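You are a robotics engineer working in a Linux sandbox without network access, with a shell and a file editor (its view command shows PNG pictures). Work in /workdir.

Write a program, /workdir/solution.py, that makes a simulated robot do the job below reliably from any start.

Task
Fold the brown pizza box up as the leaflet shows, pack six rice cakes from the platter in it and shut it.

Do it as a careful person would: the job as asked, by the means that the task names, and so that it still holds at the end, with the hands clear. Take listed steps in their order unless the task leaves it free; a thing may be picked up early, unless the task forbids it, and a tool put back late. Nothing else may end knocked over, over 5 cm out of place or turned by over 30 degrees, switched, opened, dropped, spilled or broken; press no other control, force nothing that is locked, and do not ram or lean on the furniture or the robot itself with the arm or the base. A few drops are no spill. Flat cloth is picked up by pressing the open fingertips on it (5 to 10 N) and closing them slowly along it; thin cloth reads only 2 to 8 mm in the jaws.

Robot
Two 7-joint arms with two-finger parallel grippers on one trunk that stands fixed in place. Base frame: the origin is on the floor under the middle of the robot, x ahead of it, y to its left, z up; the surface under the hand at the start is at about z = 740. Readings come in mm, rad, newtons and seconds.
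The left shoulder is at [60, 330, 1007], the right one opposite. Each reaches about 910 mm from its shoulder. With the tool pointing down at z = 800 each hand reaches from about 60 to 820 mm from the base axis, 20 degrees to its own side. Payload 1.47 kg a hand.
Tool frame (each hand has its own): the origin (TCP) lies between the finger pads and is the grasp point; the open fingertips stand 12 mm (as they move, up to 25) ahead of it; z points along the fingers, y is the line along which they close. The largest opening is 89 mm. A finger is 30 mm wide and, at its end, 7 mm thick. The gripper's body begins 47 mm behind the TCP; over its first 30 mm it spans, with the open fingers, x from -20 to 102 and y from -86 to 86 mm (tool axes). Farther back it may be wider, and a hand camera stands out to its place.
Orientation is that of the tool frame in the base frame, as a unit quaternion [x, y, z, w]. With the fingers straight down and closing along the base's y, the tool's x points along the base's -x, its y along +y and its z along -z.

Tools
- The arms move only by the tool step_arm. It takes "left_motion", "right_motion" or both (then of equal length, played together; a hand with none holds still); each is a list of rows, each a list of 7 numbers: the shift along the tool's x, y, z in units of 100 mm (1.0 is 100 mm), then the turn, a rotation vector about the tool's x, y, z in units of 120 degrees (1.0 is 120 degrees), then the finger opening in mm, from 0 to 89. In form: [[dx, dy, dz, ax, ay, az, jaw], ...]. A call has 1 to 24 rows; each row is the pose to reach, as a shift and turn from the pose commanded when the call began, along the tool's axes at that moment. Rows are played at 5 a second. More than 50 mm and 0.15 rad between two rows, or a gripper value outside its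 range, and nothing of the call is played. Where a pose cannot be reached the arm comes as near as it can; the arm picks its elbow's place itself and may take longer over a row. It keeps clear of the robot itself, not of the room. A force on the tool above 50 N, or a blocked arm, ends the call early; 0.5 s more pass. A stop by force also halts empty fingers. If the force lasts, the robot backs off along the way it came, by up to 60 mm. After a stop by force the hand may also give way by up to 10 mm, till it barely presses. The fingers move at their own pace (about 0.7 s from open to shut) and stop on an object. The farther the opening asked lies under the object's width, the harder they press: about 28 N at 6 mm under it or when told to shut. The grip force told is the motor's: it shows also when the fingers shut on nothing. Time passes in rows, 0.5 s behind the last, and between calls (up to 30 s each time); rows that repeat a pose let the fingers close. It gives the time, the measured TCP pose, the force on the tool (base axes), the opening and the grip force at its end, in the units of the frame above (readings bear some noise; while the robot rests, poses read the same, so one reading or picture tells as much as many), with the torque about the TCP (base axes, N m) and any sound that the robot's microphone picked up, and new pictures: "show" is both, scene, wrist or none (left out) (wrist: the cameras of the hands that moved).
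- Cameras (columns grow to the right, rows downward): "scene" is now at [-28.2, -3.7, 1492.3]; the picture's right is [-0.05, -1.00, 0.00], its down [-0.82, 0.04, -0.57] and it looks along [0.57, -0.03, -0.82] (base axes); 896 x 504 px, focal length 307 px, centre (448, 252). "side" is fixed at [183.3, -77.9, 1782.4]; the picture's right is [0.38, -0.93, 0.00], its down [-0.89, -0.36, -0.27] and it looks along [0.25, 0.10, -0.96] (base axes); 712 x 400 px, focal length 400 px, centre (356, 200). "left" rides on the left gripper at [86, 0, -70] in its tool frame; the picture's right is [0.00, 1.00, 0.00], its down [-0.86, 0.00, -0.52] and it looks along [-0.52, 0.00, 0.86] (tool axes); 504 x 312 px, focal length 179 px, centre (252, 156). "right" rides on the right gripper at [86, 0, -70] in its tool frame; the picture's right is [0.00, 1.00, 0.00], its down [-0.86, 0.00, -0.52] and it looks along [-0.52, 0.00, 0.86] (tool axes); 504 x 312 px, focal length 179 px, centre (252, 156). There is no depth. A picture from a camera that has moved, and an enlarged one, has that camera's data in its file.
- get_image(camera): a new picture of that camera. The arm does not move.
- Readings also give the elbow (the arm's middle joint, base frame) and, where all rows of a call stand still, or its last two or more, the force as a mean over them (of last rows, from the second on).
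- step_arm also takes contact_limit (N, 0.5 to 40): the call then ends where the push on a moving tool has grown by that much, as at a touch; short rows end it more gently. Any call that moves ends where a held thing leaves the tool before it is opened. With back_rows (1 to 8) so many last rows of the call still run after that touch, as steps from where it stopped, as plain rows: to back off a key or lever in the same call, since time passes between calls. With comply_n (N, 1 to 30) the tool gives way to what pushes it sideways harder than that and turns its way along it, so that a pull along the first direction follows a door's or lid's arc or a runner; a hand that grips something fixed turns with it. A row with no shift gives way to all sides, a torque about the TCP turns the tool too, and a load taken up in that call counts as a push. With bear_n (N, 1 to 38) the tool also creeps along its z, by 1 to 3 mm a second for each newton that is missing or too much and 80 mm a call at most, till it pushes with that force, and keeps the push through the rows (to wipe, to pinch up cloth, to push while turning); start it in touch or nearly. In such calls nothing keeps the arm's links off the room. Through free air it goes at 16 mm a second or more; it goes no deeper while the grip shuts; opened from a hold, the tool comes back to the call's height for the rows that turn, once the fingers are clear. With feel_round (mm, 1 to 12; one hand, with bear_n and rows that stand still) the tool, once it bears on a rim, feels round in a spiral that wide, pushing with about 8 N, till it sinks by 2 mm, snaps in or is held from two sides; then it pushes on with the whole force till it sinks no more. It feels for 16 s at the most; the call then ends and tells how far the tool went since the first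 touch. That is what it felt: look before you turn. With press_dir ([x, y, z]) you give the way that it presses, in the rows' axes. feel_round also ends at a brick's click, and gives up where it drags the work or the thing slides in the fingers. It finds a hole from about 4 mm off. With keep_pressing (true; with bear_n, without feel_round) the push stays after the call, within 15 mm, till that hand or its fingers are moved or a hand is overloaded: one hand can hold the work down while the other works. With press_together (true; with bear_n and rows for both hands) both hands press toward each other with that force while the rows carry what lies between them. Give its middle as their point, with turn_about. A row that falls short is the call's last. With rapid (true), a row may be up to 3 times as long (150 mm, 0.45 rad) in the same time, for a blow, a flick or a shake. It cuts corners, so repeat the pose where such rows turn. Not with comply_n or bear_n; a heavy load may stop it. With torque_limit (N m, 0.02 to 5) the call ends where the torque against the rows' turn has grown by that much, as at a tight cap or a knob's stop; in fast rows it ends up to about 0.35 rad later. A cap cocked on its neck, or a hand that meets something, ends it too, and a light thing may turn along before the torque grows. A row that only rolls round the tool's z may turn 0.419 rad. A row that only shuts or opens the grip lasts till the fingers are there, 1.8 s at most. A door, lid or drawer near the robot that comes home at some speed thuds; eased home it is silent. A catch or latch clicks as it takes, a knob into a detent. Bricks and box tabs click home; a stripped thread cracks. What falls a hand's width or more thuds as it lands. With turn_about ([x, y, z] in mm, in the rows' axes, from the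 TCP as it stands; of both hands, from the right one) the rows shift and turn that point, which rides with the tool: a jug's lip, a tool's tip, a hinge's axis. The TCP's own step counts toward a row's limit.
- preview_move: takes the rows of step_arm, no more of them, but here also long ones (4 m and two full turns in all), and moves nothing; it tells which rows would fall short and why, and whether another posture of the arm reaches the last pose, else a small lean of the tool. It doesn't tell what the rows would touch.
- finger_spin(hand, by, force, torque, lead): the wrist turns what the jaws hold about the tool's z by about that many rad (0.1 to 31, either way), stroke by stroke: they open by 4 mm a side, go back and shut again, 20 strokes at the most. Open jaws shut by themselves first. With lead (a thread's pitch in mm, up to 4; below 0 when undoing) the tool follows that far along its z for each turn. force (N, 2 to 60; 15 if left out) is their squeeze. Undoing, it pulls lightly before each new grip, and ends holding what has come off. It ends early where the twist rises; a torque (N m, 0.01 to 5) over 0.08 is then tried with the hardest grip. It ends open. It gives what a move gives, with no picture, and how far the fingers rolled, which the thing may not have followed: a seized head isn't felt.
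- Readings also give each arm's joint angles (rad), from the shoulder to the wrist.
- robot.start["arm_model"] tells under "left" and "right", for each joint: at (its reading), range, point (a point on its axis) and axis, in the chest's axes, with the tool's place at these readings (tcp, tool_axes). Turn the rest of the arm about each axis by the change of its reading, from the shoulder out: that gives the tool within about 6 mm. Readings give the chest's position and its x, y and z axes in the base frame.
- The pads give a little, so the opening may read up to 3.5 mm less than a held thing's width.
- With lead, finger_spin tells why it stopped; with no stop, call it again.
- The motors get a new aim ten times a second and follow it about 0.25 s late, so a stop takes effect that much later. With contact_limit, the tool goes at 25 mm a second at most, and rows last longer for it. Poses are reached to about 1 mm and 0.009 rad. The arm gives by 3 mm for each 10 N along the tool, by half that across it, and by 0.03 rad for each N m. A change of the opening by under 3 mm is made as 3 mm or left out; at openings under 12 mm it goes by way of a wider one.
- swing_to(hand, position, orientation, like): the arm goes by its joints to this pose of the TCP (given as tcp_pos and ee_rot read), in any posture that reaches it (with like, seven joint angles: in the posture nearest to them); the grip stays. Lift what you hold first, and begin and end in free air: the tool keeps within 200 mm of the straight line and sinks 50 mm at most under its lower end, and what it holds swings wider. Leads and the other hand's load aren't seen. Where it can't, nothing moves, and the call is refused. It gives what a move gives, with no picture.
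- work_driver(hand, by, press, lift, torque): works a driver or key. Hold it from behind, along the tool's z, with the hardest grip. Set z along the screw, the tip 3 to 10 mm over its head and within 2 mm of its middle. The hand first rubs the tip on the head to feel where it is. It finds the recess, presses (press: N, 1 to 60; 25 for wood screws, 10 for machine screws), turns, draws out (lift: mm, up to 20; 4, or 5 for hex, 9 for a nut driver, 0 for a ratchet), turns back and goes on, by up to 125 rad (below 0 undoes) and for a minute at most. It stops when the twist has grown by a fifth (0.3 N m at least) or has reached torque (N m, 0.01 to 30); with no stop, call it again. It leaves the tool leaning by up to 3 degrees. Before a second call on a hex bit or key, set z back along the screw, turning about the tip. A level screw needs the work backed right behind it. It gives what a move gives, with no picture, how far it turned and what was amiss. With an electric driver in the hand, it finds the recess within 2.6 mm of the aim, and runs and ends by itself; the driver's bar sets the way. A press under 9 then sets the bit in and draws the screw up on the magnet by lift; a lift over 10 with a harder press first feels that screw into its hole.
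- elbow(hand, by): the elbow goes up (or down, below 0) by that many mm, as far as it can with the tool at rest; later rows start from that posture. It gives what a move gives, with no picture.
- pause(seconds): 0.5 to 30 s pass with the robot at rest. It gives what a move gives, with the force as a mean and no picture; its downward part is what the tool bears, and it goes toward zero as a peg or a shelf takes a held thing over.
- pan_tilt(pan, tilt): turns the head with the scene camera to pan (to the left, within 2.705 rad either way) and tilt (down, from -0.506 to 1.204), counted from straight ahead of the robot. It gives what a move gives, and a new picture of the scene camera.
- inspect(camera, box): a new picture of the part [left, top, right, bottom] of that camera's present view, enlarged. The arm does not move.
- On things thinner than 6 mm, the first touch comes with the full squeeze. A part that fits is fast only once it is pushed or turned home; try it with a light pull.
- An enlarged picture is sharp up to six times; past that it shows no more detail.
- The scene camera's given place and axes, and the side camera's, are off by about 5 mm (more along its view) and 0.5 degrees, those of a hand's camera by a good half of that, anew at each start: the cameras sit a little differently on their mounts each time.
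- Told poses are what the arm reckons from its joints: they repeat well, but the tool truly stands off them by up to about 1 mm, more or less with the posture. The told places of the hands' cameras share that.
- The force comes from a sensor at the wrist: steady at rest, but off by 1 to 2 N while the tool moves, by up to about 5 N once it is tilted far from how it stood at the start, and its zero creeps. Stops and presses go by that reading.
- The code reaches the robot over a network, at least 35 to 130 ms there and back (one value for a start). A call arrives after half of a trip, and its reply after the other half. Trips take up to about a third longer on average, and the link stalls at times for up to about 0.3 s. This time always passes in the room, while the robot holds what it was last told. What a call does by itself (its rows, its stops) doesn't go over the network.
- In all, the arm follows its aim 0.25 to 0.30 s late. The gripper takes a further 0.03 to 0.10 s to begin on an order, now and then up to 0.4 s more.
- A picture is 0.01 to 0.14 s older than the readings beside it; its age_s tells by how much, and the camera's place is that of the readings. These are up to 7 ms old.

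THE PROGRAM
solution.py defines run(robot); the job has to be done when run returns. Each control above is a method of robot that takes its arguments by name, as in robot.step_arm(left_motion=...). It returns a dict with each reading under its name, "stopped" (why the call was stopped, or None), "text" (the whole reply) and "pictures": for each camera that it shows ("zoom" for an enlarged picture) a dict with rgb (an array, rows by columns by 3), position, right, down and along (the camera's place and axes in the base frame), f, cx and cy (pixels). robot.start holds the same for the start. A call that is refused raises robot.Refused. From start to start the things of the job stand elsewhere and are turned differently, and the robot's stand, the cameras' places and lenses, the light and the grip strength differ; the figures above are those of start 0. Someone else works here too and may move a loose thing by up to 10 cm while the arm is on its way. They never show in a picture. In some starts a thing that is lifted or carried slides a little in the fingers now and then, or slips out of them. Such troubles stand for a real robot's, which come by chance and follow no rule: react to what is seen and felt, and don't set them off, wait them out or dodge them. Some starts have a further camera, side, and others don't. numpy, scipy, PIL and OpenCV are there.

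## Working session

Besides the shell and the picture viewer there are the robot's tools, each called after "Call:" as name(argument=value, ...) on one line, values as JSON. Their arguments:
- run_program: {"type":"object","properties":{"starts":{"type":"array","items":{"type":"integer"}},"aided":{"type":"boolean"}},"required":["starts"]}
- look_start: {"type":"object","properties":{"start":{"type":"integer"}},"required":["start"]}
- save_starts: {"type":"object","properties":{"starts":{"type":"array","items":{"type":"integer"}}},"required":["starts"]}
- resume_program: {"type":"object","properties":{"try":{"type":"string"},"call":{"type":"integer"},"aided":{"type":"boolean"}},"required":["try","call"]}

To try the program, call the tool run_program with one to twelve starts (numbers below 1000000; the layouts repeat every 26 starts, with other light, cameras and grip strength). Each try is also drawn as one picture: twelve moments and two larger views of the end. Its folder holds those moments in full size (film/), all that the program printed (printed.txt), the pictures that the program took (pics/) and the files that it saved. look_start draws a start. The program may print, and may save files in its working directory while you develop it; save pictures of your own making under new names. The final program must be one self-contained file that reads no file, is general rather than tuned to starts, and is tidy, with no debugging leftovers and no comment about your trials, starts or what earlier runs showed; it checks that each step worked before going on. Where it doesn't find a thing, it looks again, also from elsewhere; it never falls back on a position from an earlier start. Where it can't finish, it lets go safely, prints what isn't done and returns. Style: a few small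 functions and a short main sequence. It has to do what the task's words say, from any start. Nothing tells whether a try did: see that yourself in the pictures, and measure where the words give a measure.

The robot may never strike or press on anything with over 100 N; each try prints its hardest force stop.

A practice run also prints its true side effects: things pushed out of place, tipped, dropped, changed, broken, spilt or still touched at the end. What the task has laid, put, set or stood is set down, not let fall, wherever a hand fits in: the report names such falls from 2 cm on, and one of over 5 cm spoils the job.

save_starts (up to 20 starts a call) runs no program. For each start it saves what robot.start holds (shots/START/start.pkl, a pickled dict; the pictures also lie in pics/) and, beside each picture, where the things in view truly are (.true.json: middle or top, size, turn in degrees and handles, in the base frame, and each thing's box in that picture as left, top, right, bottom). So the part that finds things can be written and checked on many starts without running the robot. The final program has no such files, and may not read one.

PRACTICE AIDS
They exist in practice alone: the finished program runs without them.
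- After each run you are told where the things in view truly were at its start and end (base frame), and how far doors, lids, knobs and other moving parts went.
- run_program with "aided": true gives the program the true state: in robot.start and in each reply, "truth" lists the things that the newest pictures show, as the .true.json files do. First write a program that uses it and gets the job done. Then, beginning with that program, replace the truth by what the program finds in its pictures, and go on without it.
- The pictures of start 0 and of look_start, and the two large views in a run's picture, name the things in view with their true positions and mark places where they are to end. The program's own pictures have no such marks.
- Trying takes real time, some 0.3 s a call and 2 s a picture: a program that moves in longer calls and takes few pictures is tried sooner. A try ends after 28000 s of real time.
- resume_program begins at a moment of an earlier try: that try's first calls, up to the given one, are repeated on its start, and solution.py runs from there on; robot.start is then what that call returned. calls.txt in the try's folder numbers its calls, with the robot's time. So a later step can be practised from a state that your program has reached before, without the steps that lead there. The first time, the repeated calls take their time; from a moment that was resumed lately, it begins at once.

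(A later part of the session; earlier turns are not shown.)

```bash
cd /workdir && ls && ls dev && wc -l solution.py dev/*.py && cat solution.py
```

```text
dev
my
pics
pr.sh
runs
sheet.py
shots
solution.py
start0
a1.py
a2.py
dbg.py
e1.py
e2.py
e3.py
e4.py
e5.py
e6.py
e7.py
e8.py
layouts.json
lib0.py
lib1.py
loc.py
main1.py
mc.py
sim.py
t0.py
tools.py
x1.py
   551 solution.py
   158 dev/a1.py
   335 dev/a2.py
    29 dev/dbg.py
    19 dev/e1.py
    13 dev/e2.py
    25 dev/e3.py
    22 dev/e4.py
    30 dev/e5.py
    26 dev/e6.py
    39 dev/e7.py
    34 dev/e8.py
   109 dev/lib0.py
   172 dev/lib1.py
    12 dev/loc.py
    15 dev/main1.py
    10 dev/mc.py
   240 dev/sim.py
     6 dev/t0.py
    30 dev/tools.py
    53 dev/x1.py
  1928 total
import re
from collections import namedtuple
import cv2
import numpy as np
from scipy.spatial.transform import Rotation

X, Y, Z = np.eye(3)
HANDS = ("left", "right")
TABLE = 740.0
CARD = 3.0
SHOULDER = {"left": np.array([60.0, 330, 1007]), "right": np.array([60.0, -330, 1007])}
Pose = namedtuple("Pose", "p R jaw")


def vec(*values):
    return np.array(values, float)


def turn(axis, degrees):
    return Rotation.from_rotvec(np.asarray(axis, float) * np.radians(degrees))


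def heading(degrees):
    return turn(Z, degrees).apply(X)


def tool(camera, towards=0, lean=0):
    """Fingers down, the camera on the side `camera`, the hand leaning `towards` by `lean` (degrees)."""
    return turn(heading(towards + 90), lean) * turn(Z, camera - 180) * turn(Y, 180)


def tip_length(jaw):
    return np.interp(jaw, [0, 15, 30, 45, 60, 75, 89], [24.2, 24.9, 24.8, 23.4, 20.7, 17, 12.1])


def tip_at(point, R, jaw=0, x=0, y=0):
    """The pose that brings the spot (x, y) in the plane of the fingertips to a point."""
    return Pose(np.asarray(point, float) - R.apply([x, y, tip_length(jaw)]), R, jaw)


def shifted(pose, by=(0, 0, 0), jaw=None):
    return Pose(pose.p + by, pose.R, pose.jaw if jaw is None else jaw)


def between(a, b, step):
    spin = (a.R.inv() * b.R).as_rotvec()
    n = max(1, int(np.ceil(max(np.linalg.norm(b.p - a.p) / step, np.linalg.norm(spin) / 0.145))))
    return [Pose(a.p + (b.p - a.p) * k / n, a.R * Rotation.from_rotvec(spin * k / n), b.jaw) for k in range(1, n + 1)]


def within_reach(hand, pose):
    """Leans the hand about its fingertips, as far as its wrist is too near to the shoulder."""
    along = pose.R.apply(Z)
    arm = pose.p - 247 * along - SHOULDER[hand]
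    lean = turn(np.cross(Z, arm) / np.hypot(*arm[:2]), np.degrees(max(0, 245 - np.linalg.norm(arm)) / 260))
    return Pose(pose.p + 24 * (along - lean.apply(along)), lean * pose.R, pose.jaw)


class Rig:
    def __init__(self, robot):
        self.robot, self.last, self.clicks = robot, robot.start, 0
        self.aim = {hand: self.pose(hand) for hand in HANDS}

    def pose(self, hand):
        r = self.last
        return Pose(vec(*r[hand + "_tcp_pos"]), Rotation.from_quat(r[hand + "_ee_rot"]), min(89, max(0, r[hand + "_gripper_width"])))

    def force(self, hand):
        return vec(*self.last[hand + "_wrist_force"])

    def move(self, step=45, options={}, **ways):
        paths = {}
        for hand, way in ways.items():
            way = [self.aim[hand]] + [within_reach(hand, pose) for pose in ([way] if isinstance(way, Pose) else way)]
            paths[hand] = [pose for a, b in zip(way, way[1:]) for pose in between(a, b, step)]
        length = max(map(len, paths.values()))
        paths = {hand: path + path[-1:] * (length - len(path)) for hand, path in paths.items()}
        done = 0
        while done < length:
            rows = {}
            for hand, path in paths.items():
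                p, back = self.aim[hand].p, self.aim[hand].R.inv()
                part = path[done:done + 24]
                rows[hand + "_motion"] = [[*back.apply(q.p - p) / 100, *(back * q.R).as_rotvec() / np.radians(120), float(q.jaw)] for q in part]
                self.aim[hand] = part[-1]
            self.last = self.robot.step_arm(**rows, **options)
            stopped = self.last["stopped"]
            self.clicks += "click" in self.last["text"]
            if "sound" in self.last["text"] or "click" in self.last["text"]: print('SOUND', self.last["time_s"], extra(self.last))
            short = [hand for hand in paths if np.linalg.norm(self.pose(hand).p - self.aim[hand].p) > 4 + 0.8 * np.linalg.norm(self.force(hand))]
            if stopped or short:
                print('SHORT/STOP', short, stopped, [self.pose(h).p - self.aim[h].p for h in paths], extra(self.last))
                if stopped and ("passed its limit" in stopped or "force on" in stopped): raise RuntimeError(stopped)
                for hand in paths:
                    self.aim[hand] = self.pose(hand)._replace(jaw=self.aim[hand].jaw)
                if stopped and "left the tool" in stopped:
                    done = min(length - 1, done + int(re.search(r"row (\d+)", stopped)[1]))
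                    return self.move(50, options, **{hand: path[done:] for hand, path in paths.items()})
                return False
            done += 24
        return True

    def swing(self, hand, pose):
        side = 1 if hand == "left" else -1
        bearing = np.arctan2(pose.p[1] - 330 * side, pose.p[0] - 60)
        camera = turn(Z, -np.degrees(bearing)).apply(pose.R.apply(X))
        like = [-side * bearing, 0, 0, 1.7, 0, 1.4, np.arctan2(camera[1], camera[0])]
        self.last = self.robot.swing_to(hand=hand, position=pose.p.tolist(), orientation=pose.R.as_quat().tolist(), like=[float(q) for q in like])
        self.aim[hand] = pose._replace(jaw=self.aim[hand].jaw)


def mirrored(outline):
    return [(-u, v) for u, v in outline]


def both(outline):
    return outline + mirrored(outline)[::-1]


SIDE = [(86.5, -88), (136.5, -88), (136.5, 88), (86.5, 88)]
FRONT_EAR = [(89.5, -88), (134, -88), (134, -127), (124, -147), (89.5, -147)]
BACK_EAR = [(89.5, 88), (134, 88), (134, 124), (124, 144), (89.5, 144)]
WING = [(82, 147.5), (90.5, 149.7), (98.5, 155.5), (107.5, 165.7), (116, 179), (124, 192), (124, 289), (82, 305)]
Panel = namedtuple("Panel", "parent pivot axis outline")
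PANELS = {
    "box": Panel(None, None, None, both([(86.5, -91.5), (86.5, 91.5)])),
    "nS": Panel("box", -86.5 * X, Y, mirrored(SIDE)),
    "fS": Panel("box", 86.5 * X, -Y, SIDE),
    "nFE": Panel("nS", -88 * Y, -X, mirrored(FRONT_EAR)),
    "fFE": Panel("fS", -88 * Y, -X, FRONT_EAR),
    "nBE": Panel("nS", 88 * Y, X, mirrored(BACK_EAR)),
    "fBE": Panel("fS", 88 * Y, X, BACK_EAR),
    "FW": Panel("box", -91.5 * Y, -X, both([(87, -91.5), (87, -141.5)])),
    "WT": Panel("FW", -141.5 * Y, -X, both([(83, -141.5), (83, -148.5)])),
    "IW": Panel("WT", -148.5 * Y, -X, both([(83, -148.5), (81, -195.5)])),
    "BW": Panel("box", 91.5 * Y, X, both([(86.5, 91.5), (86.5, 141.5)])),
    "LID": Panel("BW", 141.5 * Y, X, both([(82, 141.5), (82, 314)])),
    "nW": Panel("LID", -82 * X, Y, mirrored(WING)),
    "fW": Panel("LID", 82 * X, -Y, WING),
    "FL": Panel("LID", 314 * Y, X, both([(77, 314), (65.5, 354)])),
}


class Box(dict):
    """x, y, yaw of the floor and the angle of each crease."""

    def but(self, **changes):
        return Box(self, **changes)

    def frame(self, name):
        panel = PANELS[name]
        if panel.parent is None:
            return turn(Z, self["yaw"]), vec(self["x"], self["y"], TABLE + CARD / 2)
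        R, t = self.frame(panel.parent)
        fold = turn(panel.axis, self.get(name, 0))
        return R * fold, t + R.apply(panel.pivot - fold.apply(panel.pivot))

    def at(self, u, v, w=0, on="box"):
        R, t = self.frame(on)
        return R.apply([u, v, w]) + t

    def way(self, u, v, w=0, on="box"):
        return self.frame(on)[0].apply([u, v, w])

    def tool(self, camera, towards=0, lean=0):
        return tool(camera + self["yaw"], towards + self["yaw"], lean)


def touch(point, R, direction, jaw=0):
    """The pose in which the closed fingertips, coming along `direction`, just touch a point."""
    x, y, _ = np.tanh(8 * R.inv().apply(direction))
    return tip_at(point, R, jaw, 15 * x, 7 * y)

import builtins, json
np.set_printoptions(precision=1, suppress=True, linewidth=200)
_log=open('log.txt','w') if not globals().get('LOCAL') else None
def print(*a,**k): builtins.print(*a,file=_log,flush=True)
SHORT={'left side':'nS','right side':'fS','left front ear':'nFE','right front ear':'fFE','left back ear':'nBE','right back ear':'fBE','front wall':'FW','wall top':'WT','inner wall':'IW','back wall':'BW','lid':'LID','lid flap':'FL','left lid wing':'nW','right lid wing':'fW'}
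def extra(r): return [l[:260] for l in r['text'].split('\n') if l and not l.startswith(('time_s','left_','right_','chest','head','left joints','right joints','stopped'))] or ''
def truth(r):
    d={}
    for t in r.get('truth',[]):
        if t['name']=='brown pizza box': d.update(x=t['centre'][0],y=t['centre'][1]-91.5*(1-np.cos(np.radians(t['tilt']))),yaw=t['yaw'],tilt=t['tilt'])
        elif t['name'].startswith('brown') and 'now' in t: d[SHORT[t['name'][16:]]]=t['now']
    return d
def fmt(d): return ' '.join(f'{k}={v:.0f}' if k!='yaw' else f'yaw={v:.1f}' for k,v in d.items() if abs(v)>1.5 or k=='yaw')
def peek(rig,box,cam,tag='',update=True):
    d={}; shots=[]
    for c in ([cam] if globals().get('LOCAL') or tag=='cake' else ['left','right'] if not update else ['scene','left','right']): 
        r=rig.robot.get_image(camera=c); d.update(truth(r)); shots.append(dict(cam=c,position=[float(x) for x in r['pictures'][c]['position']],truth=r.get('truth')))
    if not globals().get('LOCAL'):
        with open('looks.jsonl','a') as f: f.write(json.dumps(dict(tag=tag,t=r['time_s'],shots=shots,prior=box,seen=d,edge=rig.edge,readings={k:v for k,v in r.items() if k.startswith(('left_','right_'))}),default=float)+'\n')
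    print(f"   {tag} t={rig.last['time_s']}:",fmt(d))
    if update:
        box.update(d)
        if globals().get('NOISE'):
            for k,sd in dict(x=1,y=1,yaw=.4,FW=2,BW=2).items(): box[k]+=NOISE*sd*np.clip(RNG.normal(),-1.7,1.7)
    return d
def brief(rig,tag,*hands):
    for h in hands: print(f"{tag} {h[0]} t={rig.last['time_s']} e={rig.pose(h).p-rig.aim[h].p} F={rig.force(h)} w={rig.last[h+'_gripper_width']} g={rig.last[h+'_grip_force']}",extra(rig.last))
def thing(r,name): return [t for t in r['truth'] if t['name']==name]

OVERHANG = 48
SIDEWAYS = 0 if globals().get('LOCAL') else 0.13


def unit(v):
    return v / np.linalg.norm(v)


def span(a, b, step=8):
    return np.linspace(a, b, int(np.ceil(abs(b - a) / step)) + 1)


def ramp(x, a, b, fa, fb):
    return np.interp(x, [a, b], [fa, fb])


def drawn_back(pose, by):
    return shifted(pose, -by * pose.R.apply(Z))


def over(rig, hand, pose, height=80):
    """The way up to a clear height, across, and down to a pose."""
    start = rig.aim[hand]
    lift = [shifted(q, Z * max(0, TABLE + height + 25 - q.p[2])) for q in (start, pose)]
    return [lift[0], lift[1], pose]


def bear(rig, hand, point, R, newtons, jaw=0):
    free = rig.force(hand)
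    outward = unit((point - SHOULDER[hand]) * [1, 1, 0])
    rig.move(step=7, **{hand: [touch(point, R, -Z, jaw), touch(point - newtons * (0.45 * Z + SIDEWAYS * outward), R, -Z, jaw)]})
    missing = newtons - (rig.force(hand) - free)[2]
    if missing > 4:
        rig.move(step=6, **{hand: shifted(rig.aim[hand], -Z * min(10, missing / 1.8))})
    print('press', hand, rig.force(hand) - free)


def press(rig, hand, point, R, newtons=22, jaw=0):
    rig.move(**{hand: over(rig, hand, touch(point + 8 * Z, R, -Z, jaw), 65)})
    bear(rig, hand, point, R, newtons, jaw)


def behind(box, name, u, v, R, depth, facing=None, inward=None):
    """The closed fingers at a panel's outer face, reaching `depth` past the spot (u, v) of its edge."""
    normal, along = box.way(0, 0, 1, name), R.apply(Z)
    inward = unit(along - max(0, along @ normal) * normal) if inward is None or along @ normal < 0 else box.way(*inward, on=name)
    return touch(box.at(u, v, -CARD / 2, name) + depth * inward, R, normal if facing is None else unit(normal + facing))


def survey(rig, box):
    for hand, side in (('left', 1), ('right', -1)):
        rig.swing(hand, Pose(vec(min(box['x'], 600), box['y'] + 30 + 150 * side, TABLE + 190), tool(0, 180 - 40 * side, 28), 89))
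    rig.home = dict(box)


def pull(rig, box):
    def spot(b, off, z):
        return tip_at(b.at(135.3 + off, 68, z - 1.5), b.tool(1, 180, 30), 89, -15)
    goal = box.but(x=rig.edge + OVERHANG, yaw=0)
    rig.move(left=[spot(box, 15, 70), spot(box, 15, 25)], right=Pose(goal.at(30, -190, 150), tool(0, -90, 15), 0))
    rig.move(step=13, left=spot(box, 15, -1))
    rig.move(step=20, left=[spot(goal, 0, -1), spot(goal, 8, 0), spot(goal, 8, 40)])
    box.update(goal)
    hover(rig, box, 'left', 110)


def wall_pose(box, s, angle, lean, v):
    name = "nS" if s < 0 else "fS"
    R = box.tool(0, 90 - 90 * s, ramp(angle, 90 - lean, 90, lean, 0))
    return behind(box.but(**{name: angle}), name, 136.5 * s, v, R, ramp(angle, 90, 130, 13, 10))


def start_far_wall(rig, box, tilt=42):
    def lifted(angle):
        R = box.tool(0, 180, 35)
        edge = box.at(86.5, -20) + turn(box.way(0, 1), angle).apply(box.way(-223, 0, -1.5))
        return tip_at(edge + 15 * R.apply(Z), R, 0, 15)
    press(rig, 'left', box.at(116, 20, 1.5), box.tool(0, 90, 15), 20)
    hook = shifted(lifted(0), box.way(-5, 0, 0))
    rig.move(right=over(rig, 'right', drawn_back(hook, 35), 30))
    rig.move(step=25, right=[hook] + [lifted(a) for a in span(0, tilt, 5)])
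    angles = span(tilt, 0, 5)
    rig.move(step=25, right=[lifted(a) for a in angles] + [hook],
             left=[touch(box.at(116, 20, 1.5 + np.interp(a, [0, 20, 32], [12, 1, -8])), rig.aim['left'].R, -Z) for a in angles])
    rig.move(step=10, left=shifted(rig.aim['left'], 20 * Z))
    hover(rig, box, 'left', 110)


def overfold(rig, box, hand, pose, first, top, seconds):
    rig.move(step=20, **{hand: [pose(a) for a in span(first, top, 9)]})
    rig.last = rig.robot.pause(seconds=seconds)
    peek(rig, box, hand, 'held', False); brief(rig, 'max', hand)
    back = [pose(a) for a in span(top, 80, 18)]
    rig.move(**{hand: back + [shifted(back[-1], 30 * Z + (pose(65).p - back[-1].p))]})


def fold_near_wall(rig, box):
    press(rig, 'left', box.at(0, 30, 1.5), box.tool(0, 90, 35), 24)
    peek(rig, box, 'right', 'pressed')
    overfold(rig, box, 'right', lambda a: wall_pose(box, -1, a, 35, -20), 0, 155, 7)
    hover(rig, box, 'right', -110)


def fold_far_wall(rig, box):
    def pose(angle):
        return wall_pose(box, 1, angle, 12, 25)
    rig.move(left=over(rig, 'left', shifted(pose(17), box.way(15, 0, 60))))
    press(rig, 'right', box.at(0, -35, 1.5), box.tool(0, -90, 38), 24)
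    peek(rig, box, 'left', 'pressed')
    rig.move(step=25, left=shifted(pose(17), box.way(15, 0)))
    overfold(rig, box, 'left', pose, 17, 159, 7)
    hover(rig, box, 'left', 110)


def fold_ear(rig, box, hand, s, e):
    """s: near or far side, e: front or back."""
    wall = "nS" if s < 0 else "fS"
    name = wall[0] + ("FE" if e < 0 else "BE")

    def pose(angle):
        b = box.but(**{name: angle, wall: 88})
        R = box.tool(0, 90 + 90 * s, ramp(angle, 60, 130, 0, 12))
        return touch(b.at(99 * s, 130 * e, -CARD / 2, name), R, b.way(0, 0, 1, name))
    rig.move(**{hand: over(rig, hand, pose(-42), 65)})
    rig.move(step=24, **{hand: [pose(a) for a in span(-42, EAR, 18)] + [pose(EAR)] * 4 + [pose(a) for a in span(EAR, 70, 22)]})


EAR = 178


def hover(rig, box, hand, v):
    side = 1 if hand == 'left' else -1
    rig.move(**{hand: [shifted(rig.aim[hand], Z * max(0, TABLE + 90 - rig.aim[hand].p[2])), Pose(box.at(30, v, 140), box.tool(0, 90 * side, 8), 0)]})


def back_ears(rig, box):
    for s in (1, -1):
        fold_ear(rig, box, 'left', s, 1)
    hover(rig, box, 'left', 110)


def shift_tray(rig, box, goal):
    def grip(b, z, jaw):
        return tip_at(b.at(-87, 20, z), b.tool(90), jaw)
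    rig.move(left=shifted(rig.aim['left'], 30 * Z))
    rig.move(left=over(rig, 'left', grip(box, 15, 36), 60))
    rig.move(step=15, left=[grip(box, 15, 0)] * 2 + [grip(goal, 15, 0), grip(goal, 15, 26), grip(goal, 15, 26)])
    rig.move(left=grip(goal, 70, 26))
    box.update(goal)


def front_ears(rig, box):
    hover(rig, box, 'right', -130)
    if box['x'] > rig.edge + OVERHANG + 7 or abs(box['yaw']) > 2:
        shift_tray(rig, box, box.but(x=rig.edge + OVERHANG - 2, yaw=0)); peek(rig, box, 'right', 'shifted')
    press(rig, 'left', box.at(0, 45, 1.5), box.tool(0, 90, 38))
    peek(rig, box, 'right', 'held')
    for s in (1, -1):
        fold_ear(rig, box, 'right', s, -1)
    hover(rig, box, 'right', -130)


def raise_front(rig, box):
    def pose(angle):
        return behind(box.but(FW=angle, WT=0, IW=0), "IW", -82, -178, box.tool(0, 180, 35), 17, box.way(0, 0.3))
    hook = shifted(pose(0), box.way(-6, 0, -3))
    rig.move(right=over(rig, 'right', drawn_back(hook, 35), 60))
    rig.move(step=25, right=[hook] + [pose(a) for a in span(0, 92)])
    peek(rig, box, 'right', 'raised', False)
    rig.move(right=[pose(a) for a in span(92, 36, 14)] + [shifted(pose(36), box.way(-15, -15))])
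    box["FW"] = 42
    hover(rig, box, 'right', -190)


def grip_pose(box, name, station, angle, reach, jaw=0, offset=0):
    """Jaws on both faces of a panel that stands at `angle`, the tips `reach` from its crease."""
    b, panel = box.but(**{name: angle}), PANELS[name]
    normal, axis = b.way(0, 0, 1, name), b.way(*panel.axis, on=name)
    radial = np.cross(normal, axis)
    R = Rotation.from_matrix(np.column_stack([np.cross(normal, radial), -normal, -radial]))
    point = b.at(*(panel.pivot + station * np.abs(panel.axis)), on=name) + reach * radial + offset * normal
    return Pose(point + 24.2 * radial, R, jaw)


def crease_front(rig, box):
    def at(top, jaw=7):
        return grip_pose(box.but(FW=box["FW"] - top / 9), "WT", 0, top, min(1.5, top / 20 - 3), jaw)
    rig.move(right=over(rig, 'right', drawn_back(at(0, 30), 70), 110))
    rig.move(step=25, right=at(0, 30))
    rig.move(right=[at(0)] + [at(a) for a in span(0, 100)] + [at(100)] * 3)
    peek(rig, box, 'right', 'max', False); brief(rig, 'max', 'right')
    if np.linalg.norm(rig.force('right')) < 2.5: raise RuntimeError('fork missed')
    end = at(50, 24)
    rig.move(right=[at(a) for a in span(100, 50)] + [end, drawn_back(end, 70)])


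def roll_front(rig, box):
    def spot(v, z, jaw, lean):
        return tip_at(box.at(0, v, z), box.tool(0, -90, lean), jaw, 0, -jaw / 2)
    way = [spot(-160, 72, 55, 25), spot(-140, 72, 55, 25), spot(-100, 78, 55, 25), spot(-75, 70, 55, 25), spot(-64, 55, 50, 25), spot(-58, 42, 44, 15), spot(-56, 25, 40, 5), spot(-58, 14, 36, 0), spot(-70, 12, 24, 0), spot(-83, 12, 10, 0)]
    rig.move(right=[shifted(way[0], 45 * Z), way[0]])
    for w in (way[1:4], way[4:6], way[6:8], way[8:]):
        rig.move(step=10, right=w); peek(rig, box, 'right', 'roll', False); brief(rig, 'roll', 'right')
    rig.move(right=[shifted(way[-1], jaw=0)] * 2)
    brief(rig, 'click', 'right'); peek(rig, box, 'right', 'squeezed')
    if not rig.clicks:
        rig.move(step=3, right=shifted(rig.aim['right'], -6 * Z)); brief(rig, 'slide', 'right'); peek(rig, box, 'right', 'slid')
    if not rig.clicks:
        R = box.tool(0, 120, 40)
        rig.move(left=[shifted(rig.aim['left'], 90 * Z), touch(box.at(-62, -87, 70), R, -Z)])
        rig.move(step=5, options=dict(contact_limit=25), left=touch(box.at(-62, -87, 36), R, -Z)); brief(rig, 'top', 'left'); peek(rig, box, 'right', 'top')
        rig.move(left=shifted(rig.aim['left'], box.way(0, 130, 30)))


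def place_tray(rig, box):
    goal = box.but(x=rig.edge + OVERHANG, y=max(20, box['y'] - 100), yaw=0)
    hover(rig, box, 'left', 130)
    grip = tip_at(goal.at(0, -88, 12), goal.tool(0), 0)
    rig.move(step=20, right=grip)
    rig.move(right=[shifted(grip, jaw=26)] * 2 + [shifted(grip, 60 * Z, 26), Pose(goal.at(30, -80, 140), goal.tool(0, -90, 8), 0)]); brief(rig, 'open', 'right')


def hook(rig, box, pose, also={}):
    below = shifted(pose, box.way(0, 9, -3))
    rig.move(left=over(rig, 'left', drawn_back(below, 40), 70))
    return below


def raise_lid(rig, box):
    if box['IW'] < 80 or box['WT'] < 70: raise RuntimeError('not locked')
    def pose(angle):
        return behind(box.but(BW=angle, LID=min(angle, 8)), "LID", -108, 295, box.tool(0, 90, 38), 17)
    below = hook(rig, box, pose(0))
    press(rig, 'right', box.at(0, 20, 1.5), box.tool(0, -90, 35))
    rig.move(step=30, left=[below] + [pose(a) for a in span(0, 88, 7)])
    peek(rig, box, 'left', 'raised', False)
    rig.move(left=[pose(a) for a in span(88, 30, 11)] + [shifted(pose(30), box.way(0, 50, -10))])
    box["BW"] = 36


def wing_pose(box, s, angle):
    name = "nW" if s < 0 else "fW"
    return behind(box.but(BW=0, LID=0, **{name: angle}), name, 116 * s, 292, box.tool(0, 90, 40), 16, box.way(-0.3 * s * (angle < 90), 0), (-0.5 * s, -0.8))


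def crease(rig, box, pose, first, seconds):
    rig.move(step=20, left=[pose(a) for a in span(first, 183, 12)])
    rig.last = rig.robot.pause(seconds=seconds)
    peek(rig, box, 'left', 'held', False); brief(rig, 'max', 'left')
    back = [pose(a) for a in span(183, 90, 18)]
    rig.move(left=back + [drawn_back(shifted(back[-1], pose(70).p - back[-1].p), 50), Pose(box.at(30, 370, 130), box.tool(0, 90, 30), 0)])


def fold_far_wing(rig, box):
    def down(angle, above=0):
        return touch(box.but(BW=angle, LID=0).at(0, 247, 1.5, "LID") + above * Z, box.tool(0, -90, 35), -Z)
    rest, wait = box.get("BW", 36), wing_pose(box, 1, 40)
    rig.move(left=[shifted(wait, box.way(-220, 120, 30)), shifted(wait, box.way(0, 120, 30)), shifted(wait, box.way(0, 35))],
             right=[shifted(rig.aim['right'], 110 * Z), shifted(down(rest), box.way(0, -25, 25))])
    rig.move(step=20, right=[down(a) for a in span(rest, 12, 6)])
    rig.move(left=wait)
    rig.move(step=9, right=down(0, -10)); brief(rig, 'down', 'right')
    peek(rig, box, 'left', 'down')
    crease(rig, box, lambda a: wing_pose(box, 1, a), 40, 1)


def fold_near_wing(rig, box):
    rig.move(step=25, left=hook(rig, box, wing_pose(box, -1, 0)))
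    crease(rig, box, lambda a: wing_pose(box, -1, a), 0, 1)


def fold_flap(rig, box):
    def pose(angle):
        u = ramp(angle, 45, 85, min(-68, rig.edge - box.at(0, 350)[0] - 20), 0)
        return behind(box.but(BW=0, LID=0, FL=angle), "FL", u, 354, box.tool(0, 90, 35), ramp(angle, 20, 120, 17, 12), None, (0, -1))
    rig.move(step=25, left=hook(rig, box, pose(0)))
    crease(rig, box, pose, 0, 8)


def pack(rig, box):
    rig.move(step=25, right=[touch(box.but(BW=a, LID=0).at(0, 240, 1.5, 'LID'), rig.aim['right'].R, -Z) for a in span(0, 48, 8)])
    rig.move(right=[Pose(box.at(0, 70, 150), box.tool(0, -90, 15), 0), Pose(vec(rig.edge + 230, box['y'] - 225, TABLE + 150), tool(0), 60)])
    r = rig.robot.get_image(camera='right')
    peek(rig, box, 'right', 'before')
    cakes = sorted((t for t in thing(r, 'rice cake')), key=lambda t: t['centre'][0])
    places = [(u, v) for u in (-49, 0, 49) for v in (38, -32)]
    for k, (cake, (u, v)) in enumerate(zip(cakes, places)):
        jaw = 44 - SQUEEZE[k]
        x, y, _ = cake['centre']
        at = tip_at((x, y, TABLE + 13.5), tool((cake['yaw'] + 135) % 90 - 45), jaw)
        to = tip_at(box.at(u, v, 11.5), box.tool(0), jaw)
        rig.move(right=[shifted(at, 62 * Z, 56), shifted(at, jaw=56)])
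        rig.move(right=[at] * 2); brief(rig, f'grip {jaw}', 'right')
        rig.move(step=35, right=[shifted(at, 60 * Z), shifted(to, 60 * Z), shifted(to, 10 * Z), to]); brief(rig, 'set', 'right')
        rig.move(right=[shifted(to, jaw=52), shifted(to, 62 * Z, 52)]); peek(rig, box, 'right', 'cake', False)
    print([(t['centre'], t['yaw']) for t in thing(rig.robot.get_image(camera='right'), 'rice cake')])


SQUEEZE = [1, 1.5, 2, 2.5, 3, 2]


def put_back(rig, box):
    def hands(b, off, z=20):
        return dict(left=tip_at(b.at(-103.5 - off, 0, z), b.tool(0), 80), right=tip_at(b.at(0, -100.5 - off, z), b.tool(0, -90, 15), 0))
    goal = box.but(x=rig.home['x'], y=rig.home['y'], yaw=0)
    rig.move(**{hand: over(rig, hand, pose, 90) for hand, pose in hands(box, 10).items()})
    rig.move(step=16, **{hand: [hands(box, 0)[hand], pose, hands(goal, 8)[hand]] for hand, pose in hands(goal, 0).items()})
    box.update(goal)
    rig.move(left=[hands(goal, 8, 90)['left'], Pose(box.at(0, 130, 170), tool(0, 140, 20), 0)], right=[hands(goal, 8, 90)['right'], Pose(box.at(0, -130, 170), tool(0, -140, 20), 0)])


def shut(rig, box):
    def pose(angle):
        u = ramp(angle, 8, 35, min(-72, rig.edge - box.at(0, 310)[0] - 20), 0)
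        b = box.but(BW=min(90, angle), LID=max(min(angle, 6), angle - 90))
        return behind(b, "LID", u, 314, box.tool(0, 90, ramp(angle, 90, 180, 35, 25)), ramp(angle, 10, 60, 17, 24), None, (0, -1))
    first = max(0, box.get("BW", 0) - 10)
    below = hook(rig, box, pose(first))
    press(rig, 'right', box.at(0, -88, 51.5), box.tool(0, -90, 38), 18)
    rig.move(step=30, left=[below] + [pose(a) for a in span(first, 90, 6)])
    peek(rig, box, 'left', 'up', False); brief(rig, 'up', 'left')
    for a, b in ((90, 130), (130, 160), (160, 171)):
        rig.move(step=20, left=[pose(a) for a in span(a, b, 6)])
        peek(rig, box, 'right', 'tuck', False); brief(rig, 'tuck', 'left')
    rig.move(right=shifted(rig.aim['right'], box.way(0, -40, 40)))
    rig.move(step=8, left=[pose(180), shifted(pose(180), -4 * Z)]); brief(rig, 'home', 'left')
    peek(rig, box, 'right', 'home', False)
    rig.move(step=10, left=shifted(pose(180), 30 * Z)); brief(rig, 'off', 'left')
    peek(rig, box, 'right', 'off', False)
    rig.move(left=Pose(box.at(30, 60, 150), box.tool(0, 90, 15), 0), right=Pose(box.at(30, -150, 140), box.tool(0, -90, 15), 0))


STEPS = [(survey, 'left'), (pull, 'left'), (start_far_wall, 'left'), (fold_near_wall, 'right'), (fold_far_wall, 'left'), (back_ears, 'left'), (front_ears, 'right'), (raise_front, 'right'), (crease_front, 'right'), (roll_front, 'right'), (place_tray, 'right'),
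         (raise_lid, 'left'), (fold_far_wing, 'left'), (fold_near_wing, 'left'), (fold_flap, 'left'), (pack, 'right'), (shut, 'right'), (put_back, 'right')]


def run(robot):
    rig = Rig(robot)
    box = Box(truth(robot.start))
    rig.edge = globals().get('EDGE') or (thing(robot.start, 'platter') or [dict(centre=[box['x']])])[0]['centre'][0] - 200
    first, last = globals().get('RANGE', (0, 99))
    if first:
        if globals().get('LOCAL'):
            rig.aim = robot.aims
        else:
            for cam in ('scene', 'left', 'right'): peek(rig, box, cam, 'resume')
    for i, (step, cam) in list(enumerate(STEPS))[first:last]:
        step(rig, box); peek(rig, box, cam, f'== {i} {step.__name__}')
        if globals().get('LOCAL'): robot.keep(i + 1, rig.aim)
```

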